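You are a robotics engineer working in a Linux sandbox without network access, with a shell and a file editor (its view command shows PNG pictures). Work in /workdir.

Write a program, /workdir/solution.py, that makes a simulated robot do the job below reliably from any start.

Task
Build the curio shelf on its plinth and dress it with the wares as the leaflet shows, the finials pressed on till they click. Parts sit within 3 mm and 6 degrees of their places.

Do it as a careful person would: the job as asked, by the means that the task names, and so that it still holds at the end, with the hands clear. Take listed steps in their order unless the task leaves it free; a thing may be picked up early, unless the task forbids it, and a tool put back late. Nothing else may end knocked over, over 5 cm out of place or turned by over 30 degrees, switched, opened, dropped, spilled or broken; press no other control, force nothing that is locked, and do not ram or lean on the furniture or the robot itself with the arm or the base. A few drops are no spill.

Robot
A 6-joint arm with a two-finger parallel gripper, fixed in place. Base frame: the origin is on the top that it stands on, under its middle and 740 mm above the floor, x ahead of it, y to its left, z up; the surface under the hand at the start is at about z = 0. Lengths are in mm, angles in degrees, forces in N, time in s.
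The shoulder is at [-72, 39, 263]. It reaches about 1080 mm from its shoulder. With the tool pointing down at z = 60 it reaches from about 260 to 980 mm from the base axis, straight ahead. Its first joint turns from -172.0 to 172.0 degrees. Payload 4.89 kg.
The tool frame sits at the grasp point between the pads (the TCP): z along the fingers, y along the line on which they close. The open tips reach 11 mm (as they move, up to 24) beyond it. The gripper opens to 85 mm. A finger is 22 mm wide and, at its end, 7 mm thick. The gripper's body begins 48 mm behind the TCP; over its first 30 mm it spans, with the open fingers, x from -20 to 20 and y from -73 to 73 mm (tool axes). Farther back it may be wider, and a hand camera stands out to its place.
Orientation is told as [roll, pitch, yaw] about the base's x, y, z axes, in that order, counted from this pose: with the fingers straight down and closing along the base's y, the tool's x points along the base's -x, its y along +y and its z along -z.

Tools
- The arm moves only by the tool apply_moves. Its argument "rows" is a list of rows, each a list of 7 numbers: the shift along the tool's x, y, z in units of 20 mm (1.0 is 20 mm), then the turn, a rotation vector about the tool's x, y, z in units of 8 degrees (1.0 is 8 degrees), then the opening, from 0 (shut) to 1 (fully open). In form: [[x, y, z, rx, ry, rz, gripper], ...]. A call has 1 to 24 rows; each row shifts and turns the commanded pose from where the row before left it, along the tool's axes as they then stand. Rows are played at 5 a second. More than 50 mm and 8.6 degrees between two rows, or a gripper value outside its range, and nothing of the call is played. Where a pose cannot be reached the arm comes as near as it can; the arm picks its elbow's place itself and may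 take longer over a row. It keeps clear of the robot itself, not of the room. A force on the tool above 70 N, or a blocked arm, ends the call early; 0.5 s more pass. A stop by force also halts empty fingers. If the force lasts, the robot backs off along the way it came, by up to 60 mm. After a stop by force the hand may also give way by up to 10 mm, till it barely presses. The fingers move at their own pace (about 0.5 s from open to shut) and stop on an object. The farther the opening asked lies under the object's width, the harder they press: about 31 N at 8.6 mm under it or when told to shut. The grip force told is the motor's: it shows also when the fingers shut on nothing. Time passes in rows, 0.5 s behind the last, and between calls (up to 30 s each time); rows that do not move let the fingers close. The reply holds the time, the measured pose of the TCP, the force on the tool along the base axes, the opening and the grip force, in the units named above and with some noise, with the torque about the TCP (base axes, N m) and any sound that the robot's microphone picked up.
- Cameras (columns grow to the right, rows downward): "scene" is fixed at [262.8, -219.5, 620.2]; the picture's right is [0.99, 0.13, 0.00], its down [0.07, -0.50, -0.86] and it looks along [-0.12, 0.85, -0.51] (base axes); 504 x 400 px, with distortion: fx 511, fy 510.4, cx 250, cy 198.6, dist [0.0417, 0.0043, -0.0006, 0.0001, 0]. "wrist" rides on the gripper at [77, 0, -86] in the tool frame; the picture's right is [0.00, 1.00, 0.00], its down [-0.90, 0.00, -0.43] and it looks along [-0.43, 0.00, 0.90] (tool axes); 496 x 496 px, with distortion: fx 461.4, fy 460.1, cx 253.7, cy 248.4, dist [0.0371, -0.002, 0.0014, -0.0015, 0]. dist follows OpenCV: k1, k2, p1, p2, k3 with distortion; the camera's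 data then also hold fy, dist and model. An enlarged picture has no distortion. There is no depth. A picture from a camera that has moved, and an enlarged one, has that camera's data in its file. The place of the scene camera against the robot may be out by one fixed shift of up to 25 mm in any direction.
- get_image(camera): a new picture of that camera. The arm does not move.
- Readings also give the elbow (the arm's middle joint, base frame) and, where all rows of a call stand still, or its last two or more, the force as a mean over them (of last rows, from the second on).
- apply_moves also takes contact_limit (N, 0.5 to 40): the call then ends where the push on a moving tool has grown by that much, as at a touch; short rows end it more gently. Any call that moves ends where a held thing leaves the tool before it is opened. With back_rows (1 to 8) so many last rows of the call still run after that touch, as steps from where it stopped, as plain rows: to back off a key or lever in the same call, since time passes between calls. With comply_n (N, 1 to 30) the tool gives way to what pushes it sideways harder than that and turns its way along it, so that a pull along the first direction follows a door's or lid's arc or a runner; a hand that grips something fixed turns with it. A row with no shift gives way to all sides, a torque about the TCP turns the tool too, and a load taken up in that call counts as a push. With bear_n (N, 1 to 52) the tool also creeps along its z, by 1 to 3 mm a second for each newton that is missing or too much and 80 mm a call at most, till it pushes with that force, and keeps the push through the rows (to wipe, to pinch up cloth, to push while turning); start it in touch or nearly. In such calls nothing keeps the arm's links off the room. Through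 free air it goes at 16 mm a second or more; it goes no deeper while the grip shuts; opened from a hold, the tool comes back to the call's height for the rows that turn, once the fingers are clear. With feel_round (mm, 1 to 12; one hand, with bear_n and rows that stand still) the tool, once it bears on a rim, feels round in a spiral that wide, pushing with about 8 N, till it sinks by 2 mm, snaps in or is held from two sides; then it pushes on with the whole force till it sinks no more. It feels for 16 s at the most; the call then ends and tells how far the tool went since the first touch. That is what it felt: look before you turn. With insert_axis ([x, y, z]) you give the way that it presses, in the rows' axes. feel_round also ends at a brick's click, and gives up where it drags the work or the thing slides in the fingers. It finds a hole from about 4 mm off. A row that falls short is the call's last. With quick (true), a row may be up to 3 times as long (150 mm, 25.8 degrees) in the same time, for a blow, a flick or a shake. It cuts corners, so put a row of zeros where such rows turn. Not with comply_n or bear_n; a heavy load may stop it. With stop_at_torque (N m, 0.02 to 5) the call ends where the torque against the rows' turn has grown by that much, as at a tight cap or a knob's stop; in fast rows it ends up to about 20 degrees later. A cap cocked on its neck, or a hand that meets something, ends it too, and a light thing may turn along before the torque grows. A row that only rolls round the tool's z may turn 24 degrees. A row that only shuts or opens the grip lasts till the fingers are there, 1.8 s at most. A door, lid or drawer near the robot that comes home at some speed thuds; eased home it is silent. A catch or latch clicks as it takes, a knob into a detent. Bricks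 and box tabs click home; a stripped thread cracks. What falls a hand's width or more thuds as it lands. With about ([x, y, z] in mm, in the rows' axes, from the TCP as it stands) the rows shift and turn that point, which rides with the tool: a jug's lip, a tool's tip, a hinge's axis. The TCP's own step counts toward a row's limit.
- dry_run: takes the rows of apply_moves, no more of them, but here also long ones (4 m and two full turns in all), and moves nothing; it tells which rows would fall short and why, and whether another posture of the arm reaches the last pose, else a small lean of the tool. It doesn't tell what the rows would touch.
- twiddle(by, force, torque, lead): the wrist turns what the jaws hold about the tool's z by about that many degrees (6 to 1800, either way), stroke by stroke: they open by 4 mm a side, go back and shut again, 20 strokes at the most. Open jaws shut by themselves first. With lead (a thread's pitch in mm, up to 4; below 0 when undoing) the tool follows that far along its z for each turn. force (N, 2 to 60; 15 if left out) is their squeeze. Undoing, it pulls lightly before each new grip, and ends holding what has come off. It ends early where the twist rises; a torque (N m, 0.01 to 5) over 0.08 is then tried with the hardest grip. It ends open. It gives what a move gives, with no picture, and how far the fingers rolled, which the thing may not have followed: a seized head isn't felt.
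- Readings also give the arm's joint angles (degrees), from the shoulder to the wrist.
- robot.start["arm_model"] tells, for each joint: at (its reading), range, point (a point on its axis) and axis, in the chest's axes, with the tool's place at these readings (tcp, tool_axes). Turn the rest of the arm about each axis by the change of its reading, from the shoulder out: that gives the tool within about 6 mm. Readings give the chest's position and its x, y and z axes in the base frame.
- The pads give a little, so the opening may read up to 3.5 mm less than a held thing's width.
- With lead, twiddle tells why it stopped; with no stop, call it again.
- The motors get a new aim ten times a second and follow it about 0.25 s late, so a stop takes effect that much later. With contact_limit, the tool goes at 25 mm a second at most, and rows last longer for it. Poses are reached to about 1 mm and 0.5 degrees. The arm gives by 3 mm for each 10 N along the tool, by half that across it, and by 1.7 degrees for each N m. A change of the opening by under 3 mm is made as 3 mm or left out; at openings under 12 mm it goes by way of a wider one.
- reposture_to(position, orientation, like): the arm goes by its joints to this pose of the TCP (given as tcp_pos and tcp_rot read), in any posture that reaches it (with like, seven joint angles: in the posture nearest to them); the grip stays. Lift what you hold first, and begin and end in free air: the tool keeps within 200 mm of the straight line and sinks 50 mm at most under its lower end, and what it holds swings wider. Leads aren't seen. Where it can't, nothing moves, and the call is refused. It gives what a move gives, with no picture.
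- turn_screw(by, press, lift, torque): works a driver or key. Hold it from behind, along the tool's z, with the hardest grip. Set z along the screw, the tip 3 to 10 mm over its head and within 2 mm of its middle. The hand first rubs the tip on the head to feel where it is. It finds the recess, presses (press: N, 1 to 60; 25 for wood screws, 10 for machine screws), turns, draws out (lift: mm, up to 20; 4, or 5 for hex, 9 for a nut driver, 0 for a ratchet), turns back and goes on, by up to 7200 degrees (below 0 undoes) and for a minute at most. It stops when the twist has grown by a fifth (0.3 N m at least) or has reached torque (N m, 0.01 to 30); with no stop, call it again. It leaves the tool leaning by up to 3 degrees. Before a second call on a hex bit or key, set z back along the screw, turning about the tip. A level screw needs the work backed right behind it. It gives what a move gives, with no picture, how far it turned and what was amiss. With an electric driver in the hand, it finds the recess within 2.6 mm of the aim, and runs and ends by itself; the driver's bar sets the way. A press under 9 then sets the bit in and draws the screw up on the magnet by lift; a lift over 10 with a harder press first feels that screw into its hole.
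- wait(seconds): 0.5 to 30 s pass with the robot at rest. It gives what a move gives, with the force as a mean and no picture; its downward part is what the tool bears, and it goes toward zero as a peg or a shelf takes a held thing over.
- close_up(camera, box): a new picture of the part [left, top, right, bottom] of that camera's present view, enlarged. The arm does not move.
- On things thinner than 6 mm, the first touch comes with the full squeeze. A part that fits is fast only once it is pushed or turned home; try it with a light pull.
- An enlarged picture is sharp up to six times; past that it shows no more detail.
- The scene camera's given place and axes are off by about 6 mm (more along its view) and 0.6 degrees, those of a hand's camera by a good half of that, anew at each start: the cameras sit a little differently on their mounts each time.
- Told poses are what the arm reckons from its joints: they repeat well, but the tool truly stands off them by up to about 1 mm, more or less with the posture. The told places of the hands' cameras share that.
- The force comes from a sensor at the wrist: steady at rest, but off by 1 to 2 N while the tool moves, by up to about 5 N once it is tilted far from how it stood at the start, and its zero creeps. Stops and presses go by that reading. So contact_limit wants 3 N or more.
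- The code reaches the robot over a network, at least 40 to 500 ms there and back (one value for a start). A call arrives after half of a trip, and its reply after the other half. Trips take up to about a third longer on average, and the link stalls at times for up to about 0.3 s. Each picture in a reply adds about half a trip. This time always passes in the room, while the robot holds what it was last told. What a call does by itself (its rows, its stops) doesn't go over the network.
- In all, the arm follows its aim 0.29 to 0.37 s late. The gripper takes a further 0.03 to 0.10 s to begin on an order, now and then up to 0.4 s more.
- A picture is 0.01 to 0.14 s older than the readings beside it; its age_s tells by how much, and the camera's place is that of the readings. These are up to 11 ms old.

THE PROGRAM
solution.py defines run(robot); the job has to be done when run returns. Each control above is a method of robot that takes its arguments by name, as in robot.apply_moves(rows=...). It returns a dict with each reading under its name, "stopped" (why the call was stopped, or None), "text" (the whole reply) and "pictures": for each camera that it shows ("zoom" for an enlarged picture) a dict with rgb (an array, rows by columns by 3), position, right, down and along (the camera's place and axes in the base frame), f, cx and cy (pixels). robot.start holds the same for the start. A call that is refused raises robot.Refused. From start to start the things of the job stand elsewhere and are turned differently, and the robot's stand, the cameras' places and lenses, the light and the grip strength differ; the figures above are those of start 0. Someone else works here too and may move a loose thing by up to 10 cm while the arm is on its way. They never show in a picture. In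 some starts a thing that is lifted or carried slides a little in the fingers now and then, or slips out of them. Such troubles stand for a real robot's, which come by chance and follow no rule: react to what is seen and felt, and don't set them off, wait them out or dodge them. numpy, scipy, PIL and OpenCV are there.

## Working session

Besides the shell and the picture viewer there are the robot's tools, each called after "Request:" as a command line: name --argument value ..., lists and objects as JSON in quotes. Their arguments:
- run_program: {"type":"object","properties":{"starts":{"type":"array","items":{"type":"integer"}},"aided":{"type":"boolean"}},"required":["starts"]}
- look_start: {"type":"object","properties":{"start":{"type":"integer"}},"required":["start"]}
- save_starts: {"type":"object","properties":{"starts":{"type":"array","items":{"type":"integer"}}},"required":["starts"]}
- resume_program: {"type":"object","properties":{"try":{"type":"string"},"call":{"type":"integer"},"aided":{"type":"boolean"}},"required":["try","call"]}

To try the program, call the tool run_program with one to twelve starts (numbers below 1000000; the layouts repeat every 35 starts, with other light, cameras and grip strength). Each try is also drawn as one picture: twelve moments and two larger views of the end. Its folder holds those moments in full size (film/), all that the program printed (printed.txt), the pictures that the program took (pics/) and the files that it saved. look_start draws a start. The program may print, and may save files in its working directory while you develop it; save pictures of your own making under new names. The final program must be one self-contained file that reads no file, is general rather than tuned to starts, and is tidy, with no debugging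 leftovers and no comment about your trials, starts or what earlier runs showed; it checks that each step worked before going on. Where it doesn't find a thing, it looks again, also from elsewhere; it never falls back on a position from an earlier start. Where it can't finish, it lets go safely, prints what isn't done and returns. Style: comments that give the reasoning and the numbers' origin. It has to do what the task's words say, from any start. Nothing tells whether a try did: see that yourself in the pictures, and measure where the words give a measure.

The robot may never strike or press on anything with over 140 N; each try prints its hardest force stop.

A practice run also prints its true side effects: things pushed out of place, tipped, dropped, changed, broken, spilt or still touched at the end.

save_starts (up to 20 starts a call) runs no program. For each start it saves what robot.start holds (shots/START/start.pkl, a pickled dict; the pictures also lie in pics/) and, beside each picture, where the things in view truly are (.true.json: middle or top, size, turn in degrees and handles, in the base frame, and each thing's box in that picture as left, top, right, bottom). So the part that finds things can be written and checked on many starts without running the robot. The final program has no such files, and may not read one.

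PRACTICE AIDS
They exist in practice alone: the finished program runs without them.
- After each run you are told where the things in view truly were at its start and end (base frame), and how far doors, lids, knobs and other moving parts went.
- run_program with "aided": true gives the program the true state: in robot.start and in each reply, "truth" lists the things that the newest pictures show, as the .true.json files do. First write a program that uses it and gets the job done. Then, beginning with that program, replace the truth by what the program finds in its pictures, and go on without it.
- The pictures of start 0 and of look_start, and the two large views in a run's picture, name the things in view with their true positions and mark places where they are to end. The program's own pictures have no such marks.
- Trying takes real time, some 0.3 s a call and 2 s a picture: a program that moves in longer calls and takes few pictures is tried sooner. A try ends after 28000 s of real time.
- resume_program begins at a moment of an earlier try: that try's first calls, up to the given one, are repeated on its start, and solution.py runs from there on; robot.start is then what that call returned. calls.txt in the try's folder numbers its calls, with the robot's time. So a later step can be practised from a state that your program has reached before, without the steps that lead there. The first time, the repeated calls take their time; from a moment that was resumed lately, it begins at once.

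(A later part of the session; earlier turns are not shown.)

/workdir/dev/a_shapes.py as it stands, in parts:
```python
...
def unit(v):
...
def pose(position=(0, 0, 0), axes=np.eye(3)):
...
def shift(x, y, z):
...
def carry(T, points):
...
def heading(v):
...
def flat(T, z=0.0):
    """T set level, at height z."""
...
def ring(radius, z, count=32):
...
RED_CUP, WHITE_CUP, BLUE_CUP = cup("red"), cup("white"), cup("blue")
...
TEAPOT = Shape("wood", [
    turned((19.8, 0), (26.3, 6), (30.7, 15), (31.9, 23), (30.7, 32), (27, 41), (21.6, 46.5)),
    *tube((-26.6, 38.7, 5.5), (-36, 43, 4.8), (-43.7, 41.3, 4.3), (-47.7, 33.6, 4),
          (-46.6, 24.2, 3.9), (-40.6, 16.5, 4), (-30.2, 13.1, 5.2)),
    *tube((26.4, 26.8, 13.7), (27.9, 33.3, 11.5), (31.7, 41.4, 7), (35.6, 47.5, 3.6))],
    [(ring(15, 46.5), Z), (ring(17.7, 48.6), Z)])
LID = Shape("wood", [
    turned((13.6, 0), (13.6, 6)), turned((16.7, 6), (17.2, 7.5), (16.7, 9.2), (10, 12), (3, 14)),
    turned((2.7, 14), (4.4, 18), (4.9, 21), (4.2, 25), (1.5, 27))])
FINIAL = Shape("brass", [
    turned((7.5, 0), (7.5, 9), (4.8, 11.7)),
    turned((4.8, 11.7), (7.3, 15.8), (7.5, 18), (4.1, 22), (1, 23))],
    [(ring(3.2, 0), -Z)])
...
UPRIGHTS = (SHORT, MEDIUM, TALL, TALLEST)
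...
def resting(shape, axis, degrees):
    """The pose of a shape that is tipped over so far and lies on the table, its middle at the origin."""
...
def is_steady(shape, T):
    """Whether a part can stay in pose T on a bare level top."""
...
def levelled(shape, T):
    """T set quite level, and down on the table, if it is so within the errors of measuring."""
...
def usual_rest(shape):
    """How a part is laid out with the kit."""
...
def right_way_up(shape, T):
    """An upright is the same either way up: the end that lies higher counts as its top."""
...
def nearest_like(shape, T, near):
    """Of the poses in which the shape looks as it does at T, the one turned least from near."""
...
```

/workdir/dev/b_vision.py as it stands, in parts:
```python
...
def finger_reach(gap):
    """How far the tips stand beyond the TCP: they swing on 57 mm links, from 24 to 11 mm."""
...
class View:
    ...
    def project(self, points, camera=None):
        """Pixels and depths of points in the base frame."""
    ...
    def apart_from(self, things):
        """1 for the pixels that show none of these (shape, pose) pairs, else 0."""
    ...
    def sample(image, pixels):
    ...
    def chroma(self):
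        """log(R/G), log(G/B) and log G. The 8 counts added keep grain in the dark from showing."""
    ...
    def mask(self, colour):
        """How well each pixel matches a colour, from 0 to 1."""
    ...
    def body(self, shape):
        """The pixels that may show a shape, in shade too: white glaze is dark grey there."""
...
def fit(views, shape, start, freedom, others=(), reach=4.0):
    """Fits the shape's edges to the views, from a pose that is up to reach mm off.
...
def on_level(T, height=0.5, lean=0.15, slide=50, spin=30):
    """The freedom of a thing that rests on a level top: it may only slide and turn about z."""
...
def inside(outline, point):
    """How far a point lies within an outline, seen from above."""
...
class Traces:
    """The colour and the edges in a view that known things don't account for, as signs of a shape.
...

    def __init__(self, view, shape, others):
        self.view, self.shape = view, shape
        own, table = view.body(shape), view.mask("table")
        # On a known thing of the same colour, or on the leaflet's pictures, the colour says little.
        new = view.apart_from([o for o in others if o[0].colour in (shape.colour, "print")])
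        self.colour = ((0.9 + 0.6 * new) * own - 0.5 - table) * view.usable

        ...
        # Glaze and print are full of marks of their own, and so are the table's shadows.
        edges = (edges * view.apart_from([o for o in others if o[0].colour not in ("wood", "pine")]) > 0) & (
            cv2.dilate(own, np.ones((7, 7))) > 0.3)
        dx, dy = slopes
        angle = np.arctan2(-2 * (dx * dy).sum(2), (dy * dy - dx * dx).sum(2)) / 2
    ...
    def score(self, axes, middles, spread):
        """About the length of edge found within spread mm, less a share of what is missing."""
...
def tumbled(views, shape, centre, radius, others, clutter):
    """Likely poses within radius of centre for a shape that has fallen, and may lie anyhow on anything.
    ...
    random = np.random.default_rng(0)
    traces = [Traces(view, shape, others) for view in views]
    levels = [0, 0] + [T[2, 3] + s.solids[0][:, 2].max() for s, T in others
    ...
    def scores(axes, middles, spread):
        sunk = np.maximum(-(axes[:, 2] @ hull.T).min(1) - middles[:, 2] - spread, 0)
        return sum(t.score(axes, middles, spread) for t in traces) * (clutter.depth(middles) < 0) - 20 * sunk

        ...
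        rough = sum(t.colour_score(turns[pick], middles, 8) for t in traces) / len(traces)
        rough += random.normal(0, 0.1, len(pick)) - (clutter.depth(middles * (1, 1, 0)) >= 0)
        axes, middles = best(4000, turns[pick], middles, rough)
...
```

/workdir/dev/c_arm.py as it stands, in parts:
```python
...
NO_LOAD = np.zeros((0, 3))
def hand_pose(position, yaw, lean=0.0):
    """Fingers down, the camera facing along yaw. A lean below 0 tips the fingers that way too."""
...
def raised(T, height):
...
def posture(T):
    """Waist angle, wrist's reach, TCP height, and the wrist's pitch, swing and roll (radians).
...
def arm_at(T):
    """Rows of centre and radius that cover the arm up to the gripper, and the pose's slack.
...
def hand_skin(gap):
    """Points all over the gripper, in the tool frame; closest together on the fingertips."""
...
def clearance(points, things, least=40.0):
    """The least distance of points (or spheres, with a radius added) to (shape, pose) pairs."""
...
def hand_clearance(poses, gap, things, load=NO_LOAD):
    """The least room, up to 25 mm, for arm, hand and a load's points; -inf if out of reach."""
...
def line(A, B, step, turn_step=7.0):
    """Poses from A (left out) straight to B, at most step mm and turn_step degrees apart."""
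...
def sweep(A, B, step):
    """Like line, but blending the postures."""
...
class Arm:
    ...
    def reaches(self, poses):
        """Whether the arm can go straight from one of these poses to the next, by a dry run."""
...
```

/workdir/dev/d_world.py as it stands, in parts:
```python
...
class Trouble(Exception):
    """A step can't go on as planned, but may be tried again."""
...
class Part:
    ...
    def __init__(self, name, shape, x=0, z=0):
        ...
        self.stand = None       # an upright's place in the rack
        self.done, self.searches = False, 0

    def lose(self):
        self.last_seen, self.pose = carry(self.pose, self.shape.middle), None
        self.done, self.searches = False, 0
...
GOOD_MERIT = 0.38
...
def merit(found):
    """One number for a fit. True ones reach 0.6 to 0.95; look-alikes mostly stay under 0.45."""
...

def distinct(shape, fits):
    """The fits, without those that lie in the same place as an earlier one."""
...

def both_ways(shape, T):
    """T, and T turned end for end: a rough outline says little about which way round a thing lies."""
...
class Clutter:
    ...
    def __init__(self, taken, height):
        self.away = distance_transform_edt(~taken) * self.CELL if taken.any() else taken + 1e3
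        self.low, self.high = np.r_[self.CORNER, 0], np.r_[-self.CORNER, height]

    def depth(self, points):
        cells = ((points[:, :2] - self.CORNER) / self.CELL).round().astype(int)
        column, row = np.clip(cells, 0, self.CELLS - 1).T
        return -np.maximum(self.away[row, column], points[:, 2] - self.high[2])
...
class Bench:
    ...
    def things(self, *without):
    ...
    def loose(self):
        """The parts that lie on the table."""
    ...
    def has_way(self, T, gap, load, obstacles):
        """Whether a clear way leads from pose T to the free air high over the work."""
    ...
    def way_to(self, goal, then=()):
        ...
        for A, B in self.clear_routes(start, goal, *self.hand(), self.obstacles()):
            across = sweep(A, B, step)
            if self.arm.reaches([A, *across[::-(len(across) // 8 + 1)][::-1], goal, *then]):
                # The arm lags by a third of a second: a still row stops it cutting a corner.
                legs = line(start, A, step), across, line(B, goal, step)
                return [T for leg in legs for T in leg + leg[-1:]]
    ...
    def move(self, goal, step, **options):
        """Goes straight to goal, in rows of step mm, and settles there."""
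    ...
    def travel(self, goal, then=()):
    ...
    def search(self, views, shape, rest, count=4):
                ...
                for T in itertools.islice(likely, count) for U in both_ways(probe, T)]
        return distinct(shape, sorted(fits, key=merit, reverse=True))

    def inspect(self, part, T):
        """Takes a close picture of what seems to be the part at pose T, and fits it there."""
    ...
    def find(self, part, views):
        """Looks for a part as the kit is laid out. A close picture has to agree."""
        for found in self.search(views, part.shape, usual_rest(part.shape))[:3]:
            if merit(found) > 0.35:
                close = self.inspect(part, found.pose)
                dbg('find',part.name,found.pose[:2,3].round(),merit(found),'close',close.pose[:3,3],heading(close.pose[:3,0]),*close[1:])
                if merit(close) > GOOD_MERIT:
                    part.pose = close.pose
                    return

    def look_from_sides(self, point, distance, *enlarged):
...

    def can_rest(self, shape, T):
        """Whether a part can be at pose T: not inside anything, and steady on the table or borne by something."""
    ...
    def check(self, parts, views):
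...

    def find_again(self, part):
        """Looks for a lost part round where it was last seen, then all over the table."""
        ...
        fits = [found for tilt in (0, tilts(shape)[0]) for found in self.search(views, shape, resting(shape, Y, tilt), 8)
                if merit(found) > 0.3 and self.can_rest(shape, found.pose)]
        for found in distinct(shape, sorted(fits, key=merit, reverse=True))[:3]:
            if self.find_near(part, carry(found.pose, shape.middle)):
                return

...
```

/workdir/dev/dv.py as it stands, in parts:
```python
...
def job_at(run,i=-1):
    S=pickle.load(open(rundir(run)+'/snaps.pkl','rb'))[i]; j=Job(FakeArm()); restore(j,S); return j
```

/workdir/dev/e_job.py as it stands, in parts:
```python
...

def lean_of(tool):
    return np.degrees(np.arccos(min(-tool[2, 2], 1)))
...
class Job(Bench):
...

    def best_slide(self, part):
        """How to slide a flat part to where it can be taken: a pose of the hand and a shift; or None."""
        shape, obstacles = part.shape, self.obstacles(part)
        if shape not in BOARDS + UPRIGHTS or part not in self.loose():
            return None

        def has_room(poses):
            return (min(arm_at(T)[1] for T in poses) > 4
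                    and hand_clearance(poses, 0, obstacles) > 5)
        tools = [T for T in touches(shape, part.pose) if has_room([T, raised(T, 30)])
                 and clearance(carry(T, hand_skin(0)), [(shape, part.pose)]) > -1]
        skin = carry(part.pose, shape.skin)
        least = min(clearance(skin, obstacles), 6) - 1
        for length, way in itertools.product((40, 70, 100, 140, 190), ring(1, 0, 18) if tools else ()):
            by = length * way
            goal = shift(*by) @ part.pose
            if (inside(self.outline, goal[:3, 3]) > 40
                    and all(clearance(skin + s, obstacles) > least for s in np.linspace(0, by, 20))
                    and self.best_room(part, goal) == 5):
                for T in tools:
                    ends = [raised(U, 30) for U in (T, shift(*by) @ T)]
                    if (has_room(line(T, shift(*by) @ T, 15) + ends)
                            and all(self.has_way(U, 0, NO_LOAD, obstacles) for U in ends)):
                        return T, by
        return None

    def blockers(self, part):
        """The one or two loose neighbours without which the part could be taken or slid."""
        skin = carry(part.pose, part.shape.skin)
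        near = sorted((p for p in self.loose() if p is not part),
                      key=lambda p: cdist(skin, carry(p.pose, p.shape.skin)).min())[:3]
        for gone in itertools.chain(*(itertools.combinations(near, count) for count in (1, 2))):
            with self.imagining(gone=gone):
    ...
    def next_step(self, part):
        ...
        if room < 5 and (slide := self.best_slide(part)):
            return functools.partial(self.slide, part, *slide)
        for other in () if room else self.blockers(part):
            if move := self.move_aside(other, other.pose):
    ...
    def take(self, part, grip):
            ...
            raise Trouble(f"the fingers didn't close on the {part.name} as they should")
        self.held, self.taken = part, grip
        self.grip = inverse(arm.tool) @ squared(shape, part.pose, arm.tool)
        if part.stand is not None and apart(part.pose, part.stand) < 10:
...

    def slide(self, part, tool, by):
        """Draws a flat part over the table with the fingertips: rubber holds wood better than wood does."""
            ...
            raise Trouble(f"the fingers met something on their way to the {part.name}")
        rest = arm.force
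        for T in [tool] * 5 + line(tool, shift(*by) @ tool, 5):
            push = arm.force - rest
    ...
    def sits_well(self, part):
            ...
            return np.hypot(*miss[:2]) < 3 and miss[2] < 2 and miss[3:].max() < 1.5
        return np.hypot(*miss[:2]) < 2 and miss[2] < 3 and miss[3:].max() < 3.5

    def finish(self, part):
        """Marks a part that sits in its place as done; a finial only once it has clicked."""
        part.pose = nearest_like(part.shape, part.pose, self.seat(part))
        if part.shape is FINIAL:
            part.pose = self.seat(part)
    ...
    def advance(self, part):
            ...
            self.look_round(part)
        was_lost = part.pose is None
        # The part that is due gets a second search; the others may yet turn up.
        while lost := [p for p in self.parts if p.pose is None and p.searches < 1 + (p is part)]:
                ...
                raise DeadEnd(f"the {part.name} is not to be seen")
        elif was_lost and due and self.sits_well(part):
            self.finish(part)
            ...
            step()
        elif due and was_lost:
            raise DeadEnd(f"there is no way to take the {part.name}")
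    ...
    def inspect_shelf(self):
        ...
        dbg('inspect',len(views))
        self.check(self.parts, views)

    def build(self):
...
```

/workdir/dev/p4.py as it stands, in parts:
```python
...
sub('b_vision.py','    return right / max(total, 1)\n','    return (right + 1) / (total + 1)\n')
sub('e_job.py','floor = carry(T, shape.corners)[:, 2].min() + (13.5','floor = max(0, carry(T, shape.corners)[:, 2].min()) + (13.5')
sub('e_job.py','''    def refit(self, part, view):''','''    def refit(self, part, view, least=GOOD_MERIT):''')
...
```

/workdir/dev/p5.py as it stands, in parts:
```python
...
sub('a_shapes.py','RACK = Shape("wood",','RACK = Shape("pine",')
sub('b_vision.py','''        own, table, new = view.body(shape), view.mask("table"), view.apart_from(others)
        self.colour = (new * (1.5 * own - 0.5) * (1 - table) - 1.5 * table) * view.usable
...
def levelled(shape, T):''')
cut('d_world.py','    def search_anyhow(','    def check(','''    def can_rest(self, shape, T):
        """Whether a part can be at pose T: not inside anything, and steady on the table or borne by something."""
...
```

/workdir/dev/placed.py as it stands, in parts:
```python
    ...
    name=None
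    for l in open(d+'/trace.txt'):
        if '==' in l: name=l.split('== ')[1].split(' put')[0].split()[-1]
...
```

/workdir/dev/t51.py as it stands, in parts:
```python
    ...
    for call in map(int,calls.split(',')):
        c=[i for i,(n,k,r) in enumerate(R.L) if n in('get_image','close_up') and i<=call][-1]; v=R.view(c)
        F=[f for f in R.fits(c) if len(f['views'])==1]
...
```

View /workdir/v/a.png

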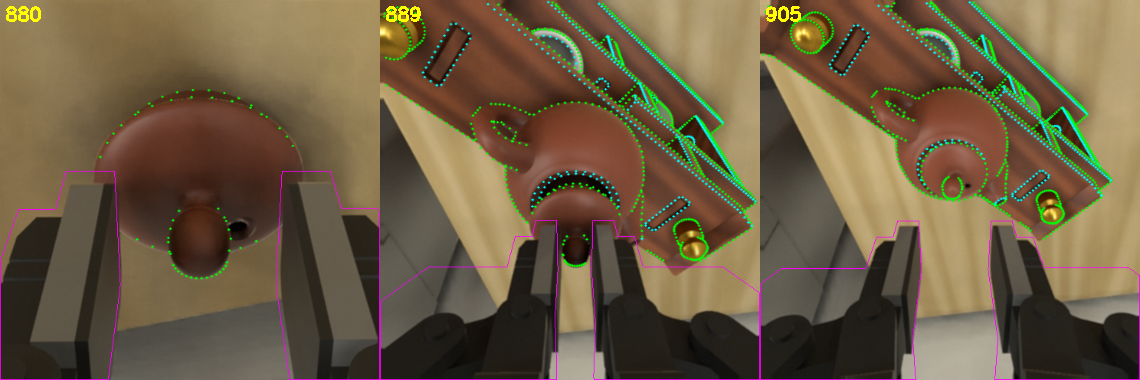

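```bash
cd /workdir/dev; cat ed.py; cat > p6.py <<'EOF'
from ed import *
# ---- vision: clutter masks the traces
sub('b_vision.py','''    def __init__(self, view, shape, others):
        self.view, self.shape = view, shape
        own, table = view.body(shape), view.mask("table")
        # On a known thing of the same colour, or on the leaflet's pictures, the colour says little.
        new = view.apart_from([o for o in others if o[0].colour in (shape.colour, "print")])
''','''    def __init__(self, view, shape, others, clutter):
        self.view, self.shape = view, shape
        own, table = view.body(shape), view.mask("table")
        # On a known thing of the same colour, or on one of any colour, the colour says little.
        new = view.apart_from([o for o in others if o[0].colour in (shape.colour, "print")] + clutter)
''')
sub('b_vision.py','''        edges = (edges * view.apart_from([o for o in others if o[0].colour not in ("wood", "pine")]) > 0) & (
            cv2.dilate(own, np.ones((7, 7))) > 0.3)
''','''        plain = view.apart_from([o for o in others if o[0].colour not in ("wood", "pine")] + clutter)
        edges = (edges * plain > 0) & (cv2.dilate(own, np.ones((7, 7))) > 0.3)
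''')
sub('b_vision.py','traces = [Traces(view, shape, others) for view in views]','traces, footprints = [Traces(view, shape, others, clutter) for view in views], clutter[0][0]')
sub('b_vision.py','''        return sum(t.score(axes, middles, spread) for t in traces) * (clutter.depth(middles) < 0) - 20 * sunk''',
'''        return sum(t.score(axes, middles, spread) for t in traces) * (footprints.depth(middles) < 0) - 20 * sunk''')
sub('b_vision.py','(clutter.depth(middles * (1, 1, 0)) >= 0)','(footprints.depth(middles * (1, 1, 0)) >= 0)')
sub('d_world.py','''        self.low, self.high = np.r_[self.CORNER, 0], np.r_[-self.CORNER, height]
''','''        self.low, self.high = np.r_[self.CORNER, 0], np.r_[-self.CORNER, height]
        outlines = cv2.findContours(np.uint8(taken), cv2.RETR_EXTERNAL, cv2.CHAIN_APPROX_SIMPLE)[0]
        self.solids = [np.array([(*xy, z) for xy in outline[:, 0] * self.CELL + self.CORNER for z in (0, height)])
                       for outline in outlines]
''')
# ---- search
cut('d_world.py','    def can_rest(self, shape, T):','    def find_again(self, part):','''    def can_rest(self, shape, T, others):
        """Whether a part can be at pose T: not inside anything, and steady on the table or borne by something."""
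        skin, core = carry(T, shape.skin), carry(T, shape.core)
        within = sum((s.depth(carry(inverse(U), core)) > 0).mean() for s, U in others
                     if (shape, s) != (LID, TEAPOT))
        # Things of the same size and colour may stand about; they were there before.
        if within > 0.15 or (self.clutter[0][0].depth(core) >= 0).mean() > 0.6:
            return False
        borne = clearance(skin, self.things() + self.clutter) < 4
        return borne or abs(skin[:, 2].min()) < 4 and is_steady(shape, T)

    def search_anyhow(self, views, shape, centre, radius, hints, others):
        """Fits of a shape in whatever pose near centre, the best first; hints are poses to be tried too."""
        if len(views) < 2:
            return []
        freedom, fits = (5, 5, 5, 10, 10, 10), []
        for T in hints + tumbled(views, shape, centre, radius, others, self.clutter):
            found = fit(views, shape, T, freedom, others, 4)
            if 0.4 < merit(found) < 0.85:       # it may have settled on some of the edges only
                found = max(found, fit(views, shape, found.pose, freedom, others, 8), key=merit)
            dbg('  anyhow',carry(found.pose,shape.middle),found.pose[2,:3],*found[1:],self.can_rest(shape,found.pose,others))
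            if merit(found) > 0.35 and self.can_rest(shape, found.pose, others):
                fits.append(found)
        # A pose that is mostly hidden may fit well by chance.
        return sorted(fits, key=lambda f: (0.4 - merit(f)) * np.sqrt(f.seen))

    def pick_out(self, part, views, spot, others):
        """The pose of a part that lies anyhow round a spot, from distant views and then close ones; or None."""
        shape, fits = part.shape, []
        # What falls near its place, or near the rack, may well have dropped in.
        places = [T for T in (part.pose, self.plinth.pose @ part.place, part.stand)
                  if T is not None and (T is part.pose or across(T[:3, 3], spot) < 60)]
        hints = [raised(T, height) for T in places for height in (0, 8)]
        guesses = [f.pose for f in self.search_anyhow(views, shape, spot, 170, hints, others)]
        for T in distinct(shape, guesses[:1] + places + distinct(shape, guesses)[1:3]):
            if all(merit(f) < 0.8 for f in fits):
                middle = carry(T, shape.middle)
                close = self.look_from_sides(middle, 230 + shape.radius, shape, T)
                dbg('close',part.name,middle,len(close))
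                standing = pose(middle - shape.middle, flat(T)[:3, :3])
                fits += self.search_anyhow(close, shape, middle, 20, [
                    *both_ways(shape, T), *[standing] * shape.round, *hints], others)[:1]
        found = max(fits, key=merit, default=None)
        if found is None or merit(found) < 0.58:
            return None
        dbg('FOUND',part.name,carry(found.pose,shape.middle),found.pose[2,:3],merit(found))
        return right_way_up(shape, levelled(shape, found.pose))

    def upset(self, parts, views):
        """Those of the parts that the views show not to be where they were."""
        def has_moved(p):
            found = fit(views, p.shape, p.pose, (2, 2, 2, 2, 2, 2), self.things(p), 3)
            moved = np.linalg.norm(carry(found.pose, p.shape.middle) - carry(p.pose, p.shape.middle))
            dbg('  check',p.name,moved,*found[1:])
            # From this far, woodwork that hasn't moved scores 0.7 and more, and wares 0.6.
            return found.seen > 100 and (merit(found) < (0.55 if p.shape.colour == "wood" else 0.4) or moved > 5.5)
        return [p for p in parts if not (p.done and p.shape is FINIAL) and has_moved(p)]     # finials are fast

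    def find_near(self, part, spot):
        """Looks for a part round a spot, and for any that its fall has upset there."""
        views = self.look_from_sides(spot * (1, 1, 0.5), 420)
        dbg('near',part.name,spot,len(views))
        near = [p for p in self.parts if self.shaken and p.pose is not None and across(p.pose[:3, 3], spot) < 250]
        doubtful, self.shaken = self.upset(near, views), False
        # A small shape may fit a piece of a larger one, but not the other way round.
        for p in sorted([part, *doubtful], key=lambda p: -p.shape.radius):
            # One that was only covered passes the test once the thing on it is known.
            if p is not part and not self.upset([p], views):
                doubtful.remove(p)
            elif (T := self.pick_out(p, views, spot, self.things(*doubtful))) is not None:
                p.pose, p.done, p.refound = T, False, True
                doubtful = [other for other in doubtful if other is not p]
        for p in self.upset(doubtful, views):
            dbg('UPSET',p.name)
            p.lose()
        return part.pose is not None

''')
cut('d_world.py','def distinct(shape, fits):','def both_ways(shape, T):','''def across(a, b):
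    """How far two points lie apart, seen from above."""
    return np.hypot(*(a - b)[:2])


def distinct(shape, poses):
    """The poses, without those that lie in the same place as an earlier one."""
    middles = [carry(T, shape.middle) for T in poses]
    return [T for i, T in enumerate(poses) if all(np.linalg.norm(middles[i] - m) > 12 for m in middles[:i])]


''')
sub('d_world.py','''        return distinct(shape, sorted(fits, key=merit, reverse=True))

    def inspect''','''        return sorted(fits, key=merit, reverse=True)

    def inspect''')
sub('d_world.py','''        for found in self.search(views, part.shape, usual_rest(part.shape))[:3]:
            if merit(found) > 0.35:
                close = self.inspect(part, found.pose)
                dbg('find',part.name,found.pose[:2,3].round(),merit(found),'close',close.pose[:3,3],heading(close.pose[:3,0]),*close[1:])
                if merit(close) > GOOD_MERIT:
                    part.pose = close.pose
                    return
''','''        fits = self.search(views, part.shape, usual_rest(part.shape))
        for T in distinct(part.shape, [f.pose for f in fits if merit(f) > 0.35])[:3]:
            close = self.inspect(part, T)
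            dbg('find',part.name,T[:2,3].round(),'close',close.pose[:3,3],heading(close.pose[:3,0]),*close[1:])
            if merit(close) > GOOD_MERIT:
                part.pose = close.pose
                return
''')
sub('d_world.py','''self.can_rest(shape, found.pose)]
        for found in distinct(shape, sorted(fits, key=merit, reverse=True))[:3]:
            if self.find_near(part, carry(found.pose, shape.middle)):
''','''self.can_rest(shape, found.pose, self.things())]
        for T in distinct(shape, [f.pose for f in sorted(fits, key=merit, reverse=True)])[:3]:
            if self.find_near(part, carry(T, shape.middle)):
''')
sub('d_world.py','''        self.done, self.searches = False, 0

    def lose''','''        self.done, self.searches = False, 0
        self.refound = False    # whether it has been searched for and found, and not touched since

    def lose''')
sub('d_world.py','''            across = sweep(A, B, step)
            if self.arm.reaches([A, *across[::-(len(across) // 8 + 1)][::-1], goal, *then]):''','''            over = sweep(A, B, step)
            if self.arm.reaches([A, *over[::-(len(over) // 8 + 1)][::-1], goal, *then]):''')
sub('d_world.py','legs = line(start, A, step), across, line(B, goal, step)','legs = line(start, A, step), over, line(B, goal, step)')
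sub('d_world.py','def across(a, b):','def plan_distance(a, b):')
sub('d_world.py','across(T[:3, 3], spot)','plan_distance(T[:3, 3], spot)')
sub('d_world.py','across(p.pose[:3, 3], spot)','plan_distance(p.pose[:3, 3], spot)')
# ---- job
sub('e_job.py','''        was_lost = part.pose is None
''','')
sub('e_job.py','elif was_lost and due and self.sits_well(part):','elif part.refound and due and self.sits_well(part):')
sub('e_job.py','elif due and was_lost:','elif due and part.refound:')
sub('e_job.py','''        self.held, self.taken = part, grip
''','''        self.held, self.taken, part.refound = part, grip, False
''')
sub('e_job.py','''        part.pose = nearest_like(part.shape, part.pose, self.seat(part))
        if part.shape is FINIAL:''','''        part.pose, part.refound = nearest_like(part.shape, part.pose, self.seat(part)), False
        if part.shape is FINIAL:''')
sub('e_job.py','''        return np.hypot(*miss[:2]) < 2 and miss[2] < 3''','''        if part.shape is LID:       # so does the teapot's mouth; caught on its rim the lid leans by 11 degrees
            return np.hypot(*miss[:2]) < 3.5 and miss[2] < 2.5 and miss[3:].max() < 7
        return np.hypot(*miss[:2]) < 2 and miss[2] < 3''')
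sub('e_job.py','''        self.check(self.parts, views)
''','''        for part in self.upset(self.parts, views):
            dbg('UPSET',part.name)
            part.lose()
''')
EOF
python3 p6.py; grep -n "refound\|was_lost" *.py | grep -v "^p[0-9]"
```

```text
def sub(f,a,b,n=1):
    s=open(f).read(); assert s.count(a)>=1,(f,a); open(f,'w').write(s.replace(a,b) if n==0 else s.replace(a,b,n))
def cut(f,a,b,new):
    s=open(f).read(); i=s.index(a); j=s.index(b,i) if b else len(s); open(f,'w').write(s[:i]+new+s[j:])
d_world.py:21:        self.refound = False    # whether it has been searched for and found, and not touched since
d_world.py:395:                p.pose, p.done, p.refound = T, False, True
e_job.py:407:        self.held, self.taken, part.refound = part, grip, False
e_job.py:567:        part.pose, part.refound = nearest_like(part.shape, part.pose, self.seat(part)), False
e_job.py:634:        elif part.refound and due and self.sits_well(part):
e_job.py:638:        elif due and part.refound:
```

```bash
cd /workdir/dev; cat > p7.py <<'EOF'
from ed import *
sub('e_job.py','''def lean_of(tool):''','''def pushes(shape, T, way):
    """Yields poses in which the shut fingers stand behind a part at pose T, to push it that way."""
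    skin, middle = carry(T, shape.skin), carry(T, shape.middle)
    behind = middle - way * (((middle - skin) @ way).max() + 8)
    # Low down a push tips nothing over; higher up the fingers can stand over the plinth or the rack.
    heights = [z for z in (3, 0.45 * skin[:, 2].max(), 26) if 3 <= z < skin[:, 2].max() - 3]
    tools = [hand_pose((*behind[:2], z), heading(way) + yaw, lean) @ shift(11 * np.sign(lean), 0, -finger_reach(0))
             for z in heights for yaw in range(0, 360, 45) for lean in LEANS[:9]]
    for tool in sorted(tools, key=lambda U: awkwardness(U) + U[2, 3]):
        for back in range(0, 40, 4):
            U = shift(*-back * way) @ tool
            if clearance(np.vstack([carry(raised(U, h), hand_skin(0)) for h in (0, 12, 24)]), [(shape, T)], 6) > 4:
                yield U, back + 8
                break


def lean_of(tool):''')
cut('e_job.py','    def best_slide(self, part):','    def blockers(self, part):','''    def best_slide(self, part):
        """How to draw or push a part over the table to where it can be taken, as a function; or None."""
        shape, obstacles = part.shape, self.obstacles(part)
        if part not in self.loose():
            return None

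        def has_room(poses):
            return min(arm_at(T)[1] for T in poses) > 4 and hand_clearance(poses, 0, obstacles) > 3

        def has_path(T, by):
            ends = [raised(U, 30) for U in (T, shift(*by) @ T)]
            return (has_room([T]) and has_room(line(T, shift(*by) @ T, 15) + ends)
                    and all(self.has_way(U, 0, NO_LOAD, obstacles) for U in ends))
        on_top = [T for T in (touches(shape, part.pose) if shape in BOARDS + UPRIGHTS else ())
                  if has_room([T, raised(T, 30)]) and clearance(carry(T, hand_skin(0)), [(shape, part.pose)]) > -1]
        skin = carry(part.pose, shape.skin)
        least = min(clearance(skin, obstacles), 6) - 1
        for length, way in itertools.product((25, 45, 70, 100, 140, 190), ring(1, 0, 18)):
            by = length * way
            goal = shift(*by) @ part.pose
            if (inside(self.outline, goal[:3, 3]) > 40
                    and all(clearance(skin + s, obstacles) > least for s in np.linspace(0, by, 20))
                    and self.best_room(part, goal) == 5):
                for T in on_top:
                    if has_path(T, by):
                        return functools.partial(self.draw, part, T, by)
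                for T, slack in pushes(shape, part.pose, way):
                    if has_path(T, by + slack * way):
                        return functools.partial(self.push, part, T, by + slack * way, goal)
        return None

''')
sub('e_job.py','''            return functools.partial(self.slide, part, *slide)
''','''            return slide
''')
cut('e_job.py','    def slide(self, part, tool, by):','        rest = arm.force\n        for T in [tool] * 5','''    def reach_for(self, part, tool, by):
        """Brings the shut fingers to pose tool, as it stands to the part, ready to go on by a shift."""
        touch, height = inverse(part.pose) @ tool, max(30, carry(part.pose, part.shape.corners)[:, 2].max() - tool[2, 3])
        dbg('== slide',part.name,part.pose[:3,3],tool[:3,3],by,np.degrees(posture(tool)[3:]).round())
        self.arm.opening = 0
        self.travel(raised(tool, height), [tool, shift(*by) @ tool])
        self.confirm(part, GOOD_MERIT)
        tool = part.pose @ touch
        if self.move(tool, 5, contact_limit=5):
            raise Trouble(f"the fingers met something on their way to the {part.name}")
        return tool

    def push(self, part, tool, by, goal):
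        """Pushes a part over the table with the side of the fingers. It may turn or roll as it goes."""
        tool = self.reach_for(part, tool, by)
        self.move(shift(*by) @ tool, 4, contact_limit=6)
        part.pose = goal
        self.move(shift(*-4 * unit(by), 30) @ self.arm.aim, 5)
        part.lose()

    def draw(self, part, tool, by):
        """Draws a flat part over the table with the fingertips: rubber holds wood better than wood does."""
        arm, height = self.arm, 3
        tool = raised(self.reach_for(part, raised(tool, height), by), -height)
''')
EOF
python3 p7.py; sed -n '/def reach_for/,/# ---- Placing/p' e_job.py; cat t40.py; ls ../runs | tail -22 | tr '\n' ' '
```

```text
    def reach_for(self, part, tool, by):
        """Brings the shut fingers to pose tool, as it stands to the part, ready to go on by a shift."""
        touch, height = inverse(part.pose) @ tool, max(30, carry(part.pose, part.shape.corners)[:, 2].max() - tool[2, 3])
        dbg('== slide',part.name,part.pose[:3,3],tool[:3,3],by,np.degrees(posture(tool)[3:]).round())
        self.arm.opening = 0
        self.travel(raised(tool, height), [tool, shift(*by) @ tool])
        self.confirm(part, GOOD_MERIT)
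        tool = part.pose @ touch
        if self.move(tool, 5, contact_limit=5):
            raise Trouble(f"the fingers met something on their way to the {part.name}")
        return tool

    def push(self, part, tool, by, goal):
        """Pushes a part over the table with the side of the fingers. It may turn or roll as it goes."""
        tool = self.reach_for(part, tool, by)
        self.move(shift(*by) @ tool, 4, contact_limit=6)
        part.pose = goal
        self.move(shift(*-4 * unit(by), 30) @ self.arm.aim, 5)
        part.lose()

    def draw(self, part, tool, by):
        """Draws a flat part over the table with the fingertips: rubber holds wood better than wood does."""
        arm, height = self.arm, 3
        tool = raised(self.reach_for(part, raised(tool, height), by), -height)
        rest = arm.force
        for T in [tool] * 5 + line(tool, shift(*by) @ tool, 5):
            push = arm.force - rest
            dbg('  slide',height,(arm.tool-tool)[:3,3],push)
            height += np.clip(0.2 * (push[2] - 7), -2, 1)       # 7 N; the arm gives 0.3 mm for each
            if np.hypot(*push[:2]) > 10 or self.follow([raised(T, height)]):
                break
        part.pose = shift(*(arm.tool - tool)[:2, 3], 0) @ part.pose
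        self.move(raised(arm.aim, 30 - height), 5)

    # ---- Placing
from dv import *
j=job_at(sys.argv[1],int(sys.argv[3]) if len(sys.argv)>3 else -1); part=[p for p in j.parts if p.name==sys.argv[2]][0]
def tm(n,f):
    t=time.time(); r=f(); print(n,r,'%.1fs'%(time.time()-t),flush=True); return r
with j.imagining(j.ahead_of(part)): tm('later',lambda:j.best_room(part,part.pose))
tm('now',lambda:j.best_room(part,part.pose))
tm('aside',lambda:bool(j.move_aside(part,part.pose)))
tm('slide',lambda:bool(j.best_slide(part)))
b=tm('blockers',lambda:j.blockers(part))
for o in b: print(o.name); tm('aside',lambda:bool(j.move_aside(o,o.pose))); print(j.free_spots(o))
038_start8 039_start7 040_start17 040_start18 040_start21 040_start22 041_start25 041_start26 041_start28 041_start29 041_start30 041_start31 041_start32 041_start33 041_start34 042_start32 043_start17 043_start18 043_start21 043_start22 043_start35 043_start36 
```

```bash
cd /workdir/dev; export OMP_NUM_THREADS=1; cat > t52.py <<'EOF'
from dv import *
for a in sys.argv[1:]:
    run,name=a.split(':')[:2]; j=job_at(run,int(a.split(':')[2]) if a.count(':')>1 else -1); part=[p for p in j.parts if name in p.name and not p.done][0]
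    if part.pose is None: print('lost'); continue
    t=time.time(); s=j.best_slide(part); print(a,part.name,part.pose[:3,3],part.pose[2,:3],'%.0fs'%(time.time()-t), s and (s.func.__name__,s.args[1][:3,3],lean_of(s.args[1]),s.args[2]))
EOF
./tr.sh 043_start36 5; ./tr.sh 040_start17 4; python3 t52.py 043_start36:vase 040_start17:cup
```

```text
[411]   check middle medium upright 1.25 0.72 1.0 1423.05
[411]   check tallest upright 1.09 0.81 0.9813799 1552.01
[411]   check red cup 0.63 0.88 0.9436464 1053.75
[411]   check blue cup 1.04 0.83 0.90791273 1038.94
[411]   check right finial 0.66 0.77 0.989275 306.85
[508]  refit blue cup [-0.    0.18 -0.01 -0.    0.    0.  ] 0.97 0.9022954 82.49
[508]  refit top board [-0.06  0.01 -0.02  0.   -0.03 -0.03] 0.92 0.995 287.51
[508]  refit right finial [ 0.02 -0.03 -0.03  0.69 -0.   -0.  ] 0.69 0.9857811 98.86
[508] TROUBLE there is no way to take the white cup
043_start36:vase vase [ -56.49 -543.41   14.98] [-0.21  0.96  0.19] 3s ('push', array([ -14.57, -564.87,   52.11]), np.float64(24.000000000000004), array([-7.12, 40.38,  0.  ]))
040_start17:cup white cup [ 454.95 -402.56   11.69] [-0.05  0.81  0.59] 6s ('push', array([ 471.48, -433.93,   49.68]), np.float64(0.0), array([-14.93,  84.69,   0.  ]))
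```

```bash
cd /workdir/dev; export OMP_NUM_THREADS=1; cat > t48.py <<'EOF'
from dv import *
# t48.py run:call ... : repeat the far search offline
if os.environ.get('Q'): globals().update(dbg=lambda *a:None); import dv; dv.dbg=dbg
for a in sys.argv[1:]:
    run,call=a.split(':'); call=int(call); R=Replay(run); SS=pickle.load(open(R.d+'/snaps.pkl','rb'))
    S=[S for S in SS if S['call']<=call][-1]; j=Job(FakeArm()); restore(j,S)
    line=[l for l in open(R.d+'/trace.txt') if l.startswith('[%d] near'%call) or l.startswith('[%d] close'%call)][0]; near='near' in line
    name=line[line.index(' ',line.index(']')+2)+1:line.index('[',3)].strip(); spot=np.array(line[line.index('[',3)+1:line.rindex(']')].split(),float)
    p=[p for p in j.parts if p.name==name][0]; p.pose=None; j.held=None
    V=[R.view(i) for i,(n,k,r) in enumerate(R.L) if n in('get_image','close_up') and i<=call and i>call-20][-4:]
    hints=[raised(T, height) for T in (j.plinth.pose @ p.place, p.stand) for height in (0, 8) if T is not None and np.hypot(*(T[:3, 3] - spot)[:2]) < 60]
    if not near and p.shape.round: hints+=[pose(spot-p.shape.middle)]
    D=j.upset([q for q in j.parts if q.pose is not None and plan_distance(q.pose[:3,3],spot)<250],V) if near else []
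    t=time.time(); F=j.search_anyhow(V,p.shape,spot,170 if near else 20,hints,j.things(*D)); P=distinct(p.shape,[f.pose for f in F]); F=[f for f in F if any(f.pose is T for T in P)]
    print(a,name,spot,[q.name for q in D],'%.1fs'%(time.time()-t),*['%s %s %.2f |'%(carry(f.pose,p.shape.middle).round(),f.pose[2,:3].round(1),merit(f)) for f in F[:3]],flush=True)
EOF
grep -h -E "near|FOUND" ../runs/043_start17/trace.txt ../runs/043_start22/trace.txt | cut -c1-120; Q=1 python3 t48.py 043_start17:210 043_start22:233
```

```text
[134] near middle medium upright [ 265.5  -589.59   63.71] 4
[146] FOUND middle medium upright [ 264.66 -589.45   52.15] [0. 0. 1.] 0.94
[171] near tallest upright [ 260.93 -709.14  105.91] 4
[183] FOUND tallest upright [ 261.7  -708.86   77.41] [0. 0. 1.] 0.91
[210] near red cup [ 170.03 -326.18  143.61] 4
[222] FOUND red cup [ 269.28 -155.51   20.68] [-0.28  0.18 -0.94] 0.70
[153] near middle medium upright [ 384.45 -401.71  152.77] 4
[165] FOUND middle medium upright [ 385.35 -400.53   48.52] [0. 0. 1.] 0.92
[221] near tallest upright [ 392.9  -349.13  226.8 ] 4
[245] FOUND tallest upright [ 389.06 -319.14   77.58] [-0.2  -0.02  0.98] 0.55
[257] near tall upright [ 388.74 -304.77   63.  ] 4
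[348] near tall upright [386.18  12.6   45.02] 4
[384] near tall upright [386.09  50.21  45.  ] 4
[408] near tall upright [386.02  73.25  45.01] 4
[449] near tallest upright [ 389.06 -319.14   77.58] 4
[461] FOUND tallest upright [ 390.43 -312.28   79.48] [-0.32  0.    0.95] 0.86
[514] near tallest upright [ 390.01 -273.47   72.61] 4
[604] near tallest upright [ 407.2  -249.54   55.  ] 4
[616] FOUND tallest upright [ 389.5  -247.92   32.02] [0.89 0.   0.46] 0.51
[633] near tallest upright [ 389.5  -247.92   32.02] 4
[645] FOUND tallest upright [ 385.92 -323.42   46.66] [0.92 0.   0.39] 0.80
[703] near red cup [ 251.06 -549.32   85.02] 4
[715] FOUND red cup [ 251.71 -550.53   32.06] [ 0. -0.  1.] 0.97
[727] near lower short upright [ 386.09 -368.71   38.  ] 4
[739] FOUND lower short upright [ 391.71 -210.77   10.97] [-0.97  0.01  0.25] 0.50
[815] near tall upright [ 388.74 -304.77   63.  ] 4
[903] near tall upright [234.01 -11.7   45.02] 3
[937] near tall upright [246.5  -11.54  45.01] 3
[973] near tall upright [386.28  12.93  45.01] 4
043_start17:210 red cup [ 170.03 -326.18  143.61] [] 5.6s
043_start22:233 tallest upright [ 388.34 -322.6    76.93] [] 6.2s [ 390. -319.   78.] [-0.2 -0.   1. ] 0.55 | [ 387. -332.   62.] [0. 0. 1.] 0.38 |
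```

```bash
cd /workdir/dev; export OMP_NUM_THREADS=1; python3 t48.py 043_start17:210 043_start22:221 | cut -c1-200; python3 t46.py 043_start17:210 043_start22:221
```

```text
  check left medium upright 0.73 0.81 0.9988669 1287.52
  check vase 1.69 0.73 0.89647025 670.96
  check tall upright 1.09 0.94 0.9876116 428.99
  check white cup 0.96 0.83 0.9647381 1157.45
  check lower short upright 1.19 0.83 0.99508315 268.46
  check blue cup 0.99 0.85 0.9342462 1202.31
  anyhow [  91.21 -271.74    9.93] [-0.65  0.17  0.74] 0.57 0.46434024 1100.39 False
  anyhow [  89.15 -271.02    8.43] [-0.4   0.28  0.88] 0.54 0.43256626 1176.51 False
  anyhow [  90.82 -273.24    9.47] [-0.46  0.42  0.78] 0.57 0.5063089 1078.06 False
  anyhow [  87.7  -275.52   16.21] [-0.22  0.84  0.5 ] 0.49 0.52279025 945.07 False
  anyhow [  91.39 -274.43    8.91] [-0.63 -0.09  0.77] 0.59 0.48456344 1073.06 False
  anyhow [  87.36 -270.63   15.19] [-0.77  0.27  0.58] 0.50 0.4810653 1064.49 False
  anyhow [  88.61 -276.11   12.2 ] [ 0.88 -0.34  0.34] 0.54 0.54923636 842.46 False
  anyhow [  91.41 -276.14    6.34] [-0.22  0.98  0.  ] 0.73 0.4989373 655.52 False
  anyhow [  87.89 -269.81    8.82] [-0.67 -0.19  0.72] 0.58 0.48366553 1118.22 False
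  anyhow [  90.67 -276.3    17.65] [-0.79  0.25  0.55] 0.49 0.48702633 996.61 False
043_start17:210 red cup [ 170.03 -326.18  143.61] [] 6.7s
  check left medium upright 0.49 0.65 0.9928499 1080.07
  check red cup 0.83 0.72 0.90207106 1249.34
  check vase 1.38 0.57 0.8708094 876.94
  check tall upright 2.07 0.37 0.9656789 1703.59
  check lower short upright 0.23 0.66 0.9994994 1162.00
  check upper short upright 0.53 0.76 0.99948895 1240.89
  check blue cup 0.87 0.75 0.9485548 1252.26
  anyhow [ 390.29 -312.24   79.22] [0.32 0.   0.95] 0.83 0.99612474 2036.99 True
  anyhow [ 390.29 -312.22   79.14] [-0.32 -0.    0.95] 0.83 0.9905431 2035.39 True
  anyhow [ 381.53 -331.45   60.58] [ 0.25 -0.17  0.95] 0.27 0.7544529 1218.20 True
  anyhow [ 391.23 -332.51   69.79] [-0.4   0.32  0.86] 0.27 0.73693156 1867.34 True
  anyhow [ 390.   -334.53   73.68] [0.31 0.   0.95] 0.23 0.6791441 1808.33 True
  anyhow [ 392.96 -334.48   59.51] [-0.17 -0.46  0.87] 0.27 0.75406736 1492.31 True
  anyhow [ 398.08 -330.38   69.46] [-0.54  0.28  0.79] 0.23 0.7313507 2271.01 True
  anyhow [ 390.93 -338.21   55.83] [-0.5  -0.    0.87] 0.28 0.6679913 1805.19 True
  anyhow [ 274.55 -519.5    73.12] [-0.1 -0.   1. ] 0.30 0.99680245 998.30 True
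  anyhow [ 275.61 -510.37   80.46] [-0.13 -0.31  0.94] 0.32 0.99530464 1544.74 True
043_start22:221 tallest upright [ 392.9  -349.13  226.8 ] ['tall upright'] 6.9s [ 390. -312.   79.] [-0.3 -0.   0.9] 0.83 |
```

View /workdir/v/a.png

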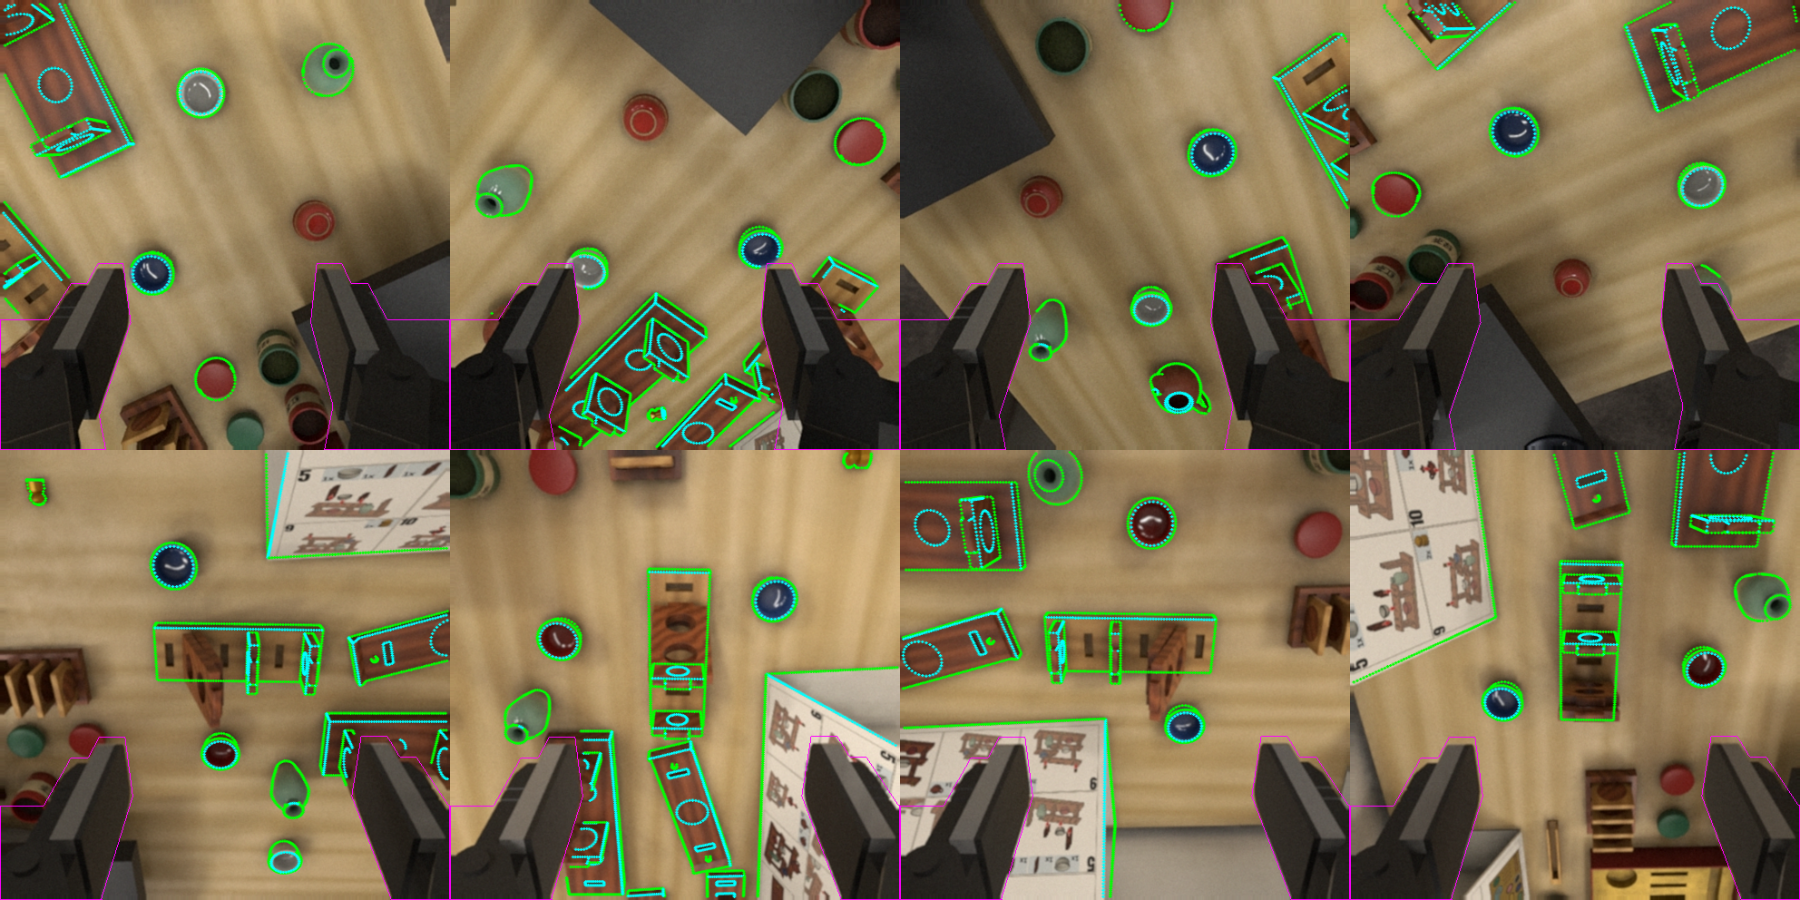

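```bash
cd /workdir/dev; export OMP_NUM_THREADS=1; cat > t53.py <<'EOF'
from dv import *
R=Replay('043_start17'); call=210
V=[R.view(i) for i,(n,k,r) in enumerate(R.L) if n in('get_image','close_up') and i<=call and i>call-20][-4:]
T=shift(88,-274,0)@resting(RED_CUP,Y,180)
f=fit(V,RED_CUP,T,on_level(T),(),6); print(f[1:],f.pose[:3,3])
rows=[]
for v in V:
    c=v.project(carry(f.pose,RED_CUP.middle)[None])[0][0].astype(int); s=np.s_[c[1]-40:c[1]+40,c[0]-40:c[0]+40]
    o=overlay(v,[(RED_CUP,f.pose)],4)[(c[1]-40)*4:(c[1]+40)*4,(c[0]-40)*4:(c[0]+40)*4]
    m=np.dstack([v.mask('table'),v.mask('wood'),v.mask('red')])[s]
    rows.append(np.vstack([o,cv2.resize((m*255).astype(np.uint8),(320,320),interpolation=0)]))
    r,y,l=v.chroma(); r=r-v.optics.table[0]+.14; y=y-v.optics.table[1]+.27
    p=v.project(carry(f.pose,RED_CUP.core))[0]; h=np.degrees(np.arctan2(v.sample(y,p),v.sample(r,p))); print(np.percentile(h,[5,25,50,75,95]))
cv2.imwrite('../v/a.png',np.hstack(rows))
EOF
python3 t53.py
```

```text
(np.float64(0.9294648335521053), np.float32(0.4648519), np.float64(698.9954206790626)) [  85.73 -275.6    27.72]
[ 7.66 10.62 15.44 22.05 26.56]
[ 7.84  9.91 14.57 22.63 30.22]
[ 8.59 10.91 16.06 23.75 30.69]
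[ 7.17 10.61 14.79 20.31 28.04]
```

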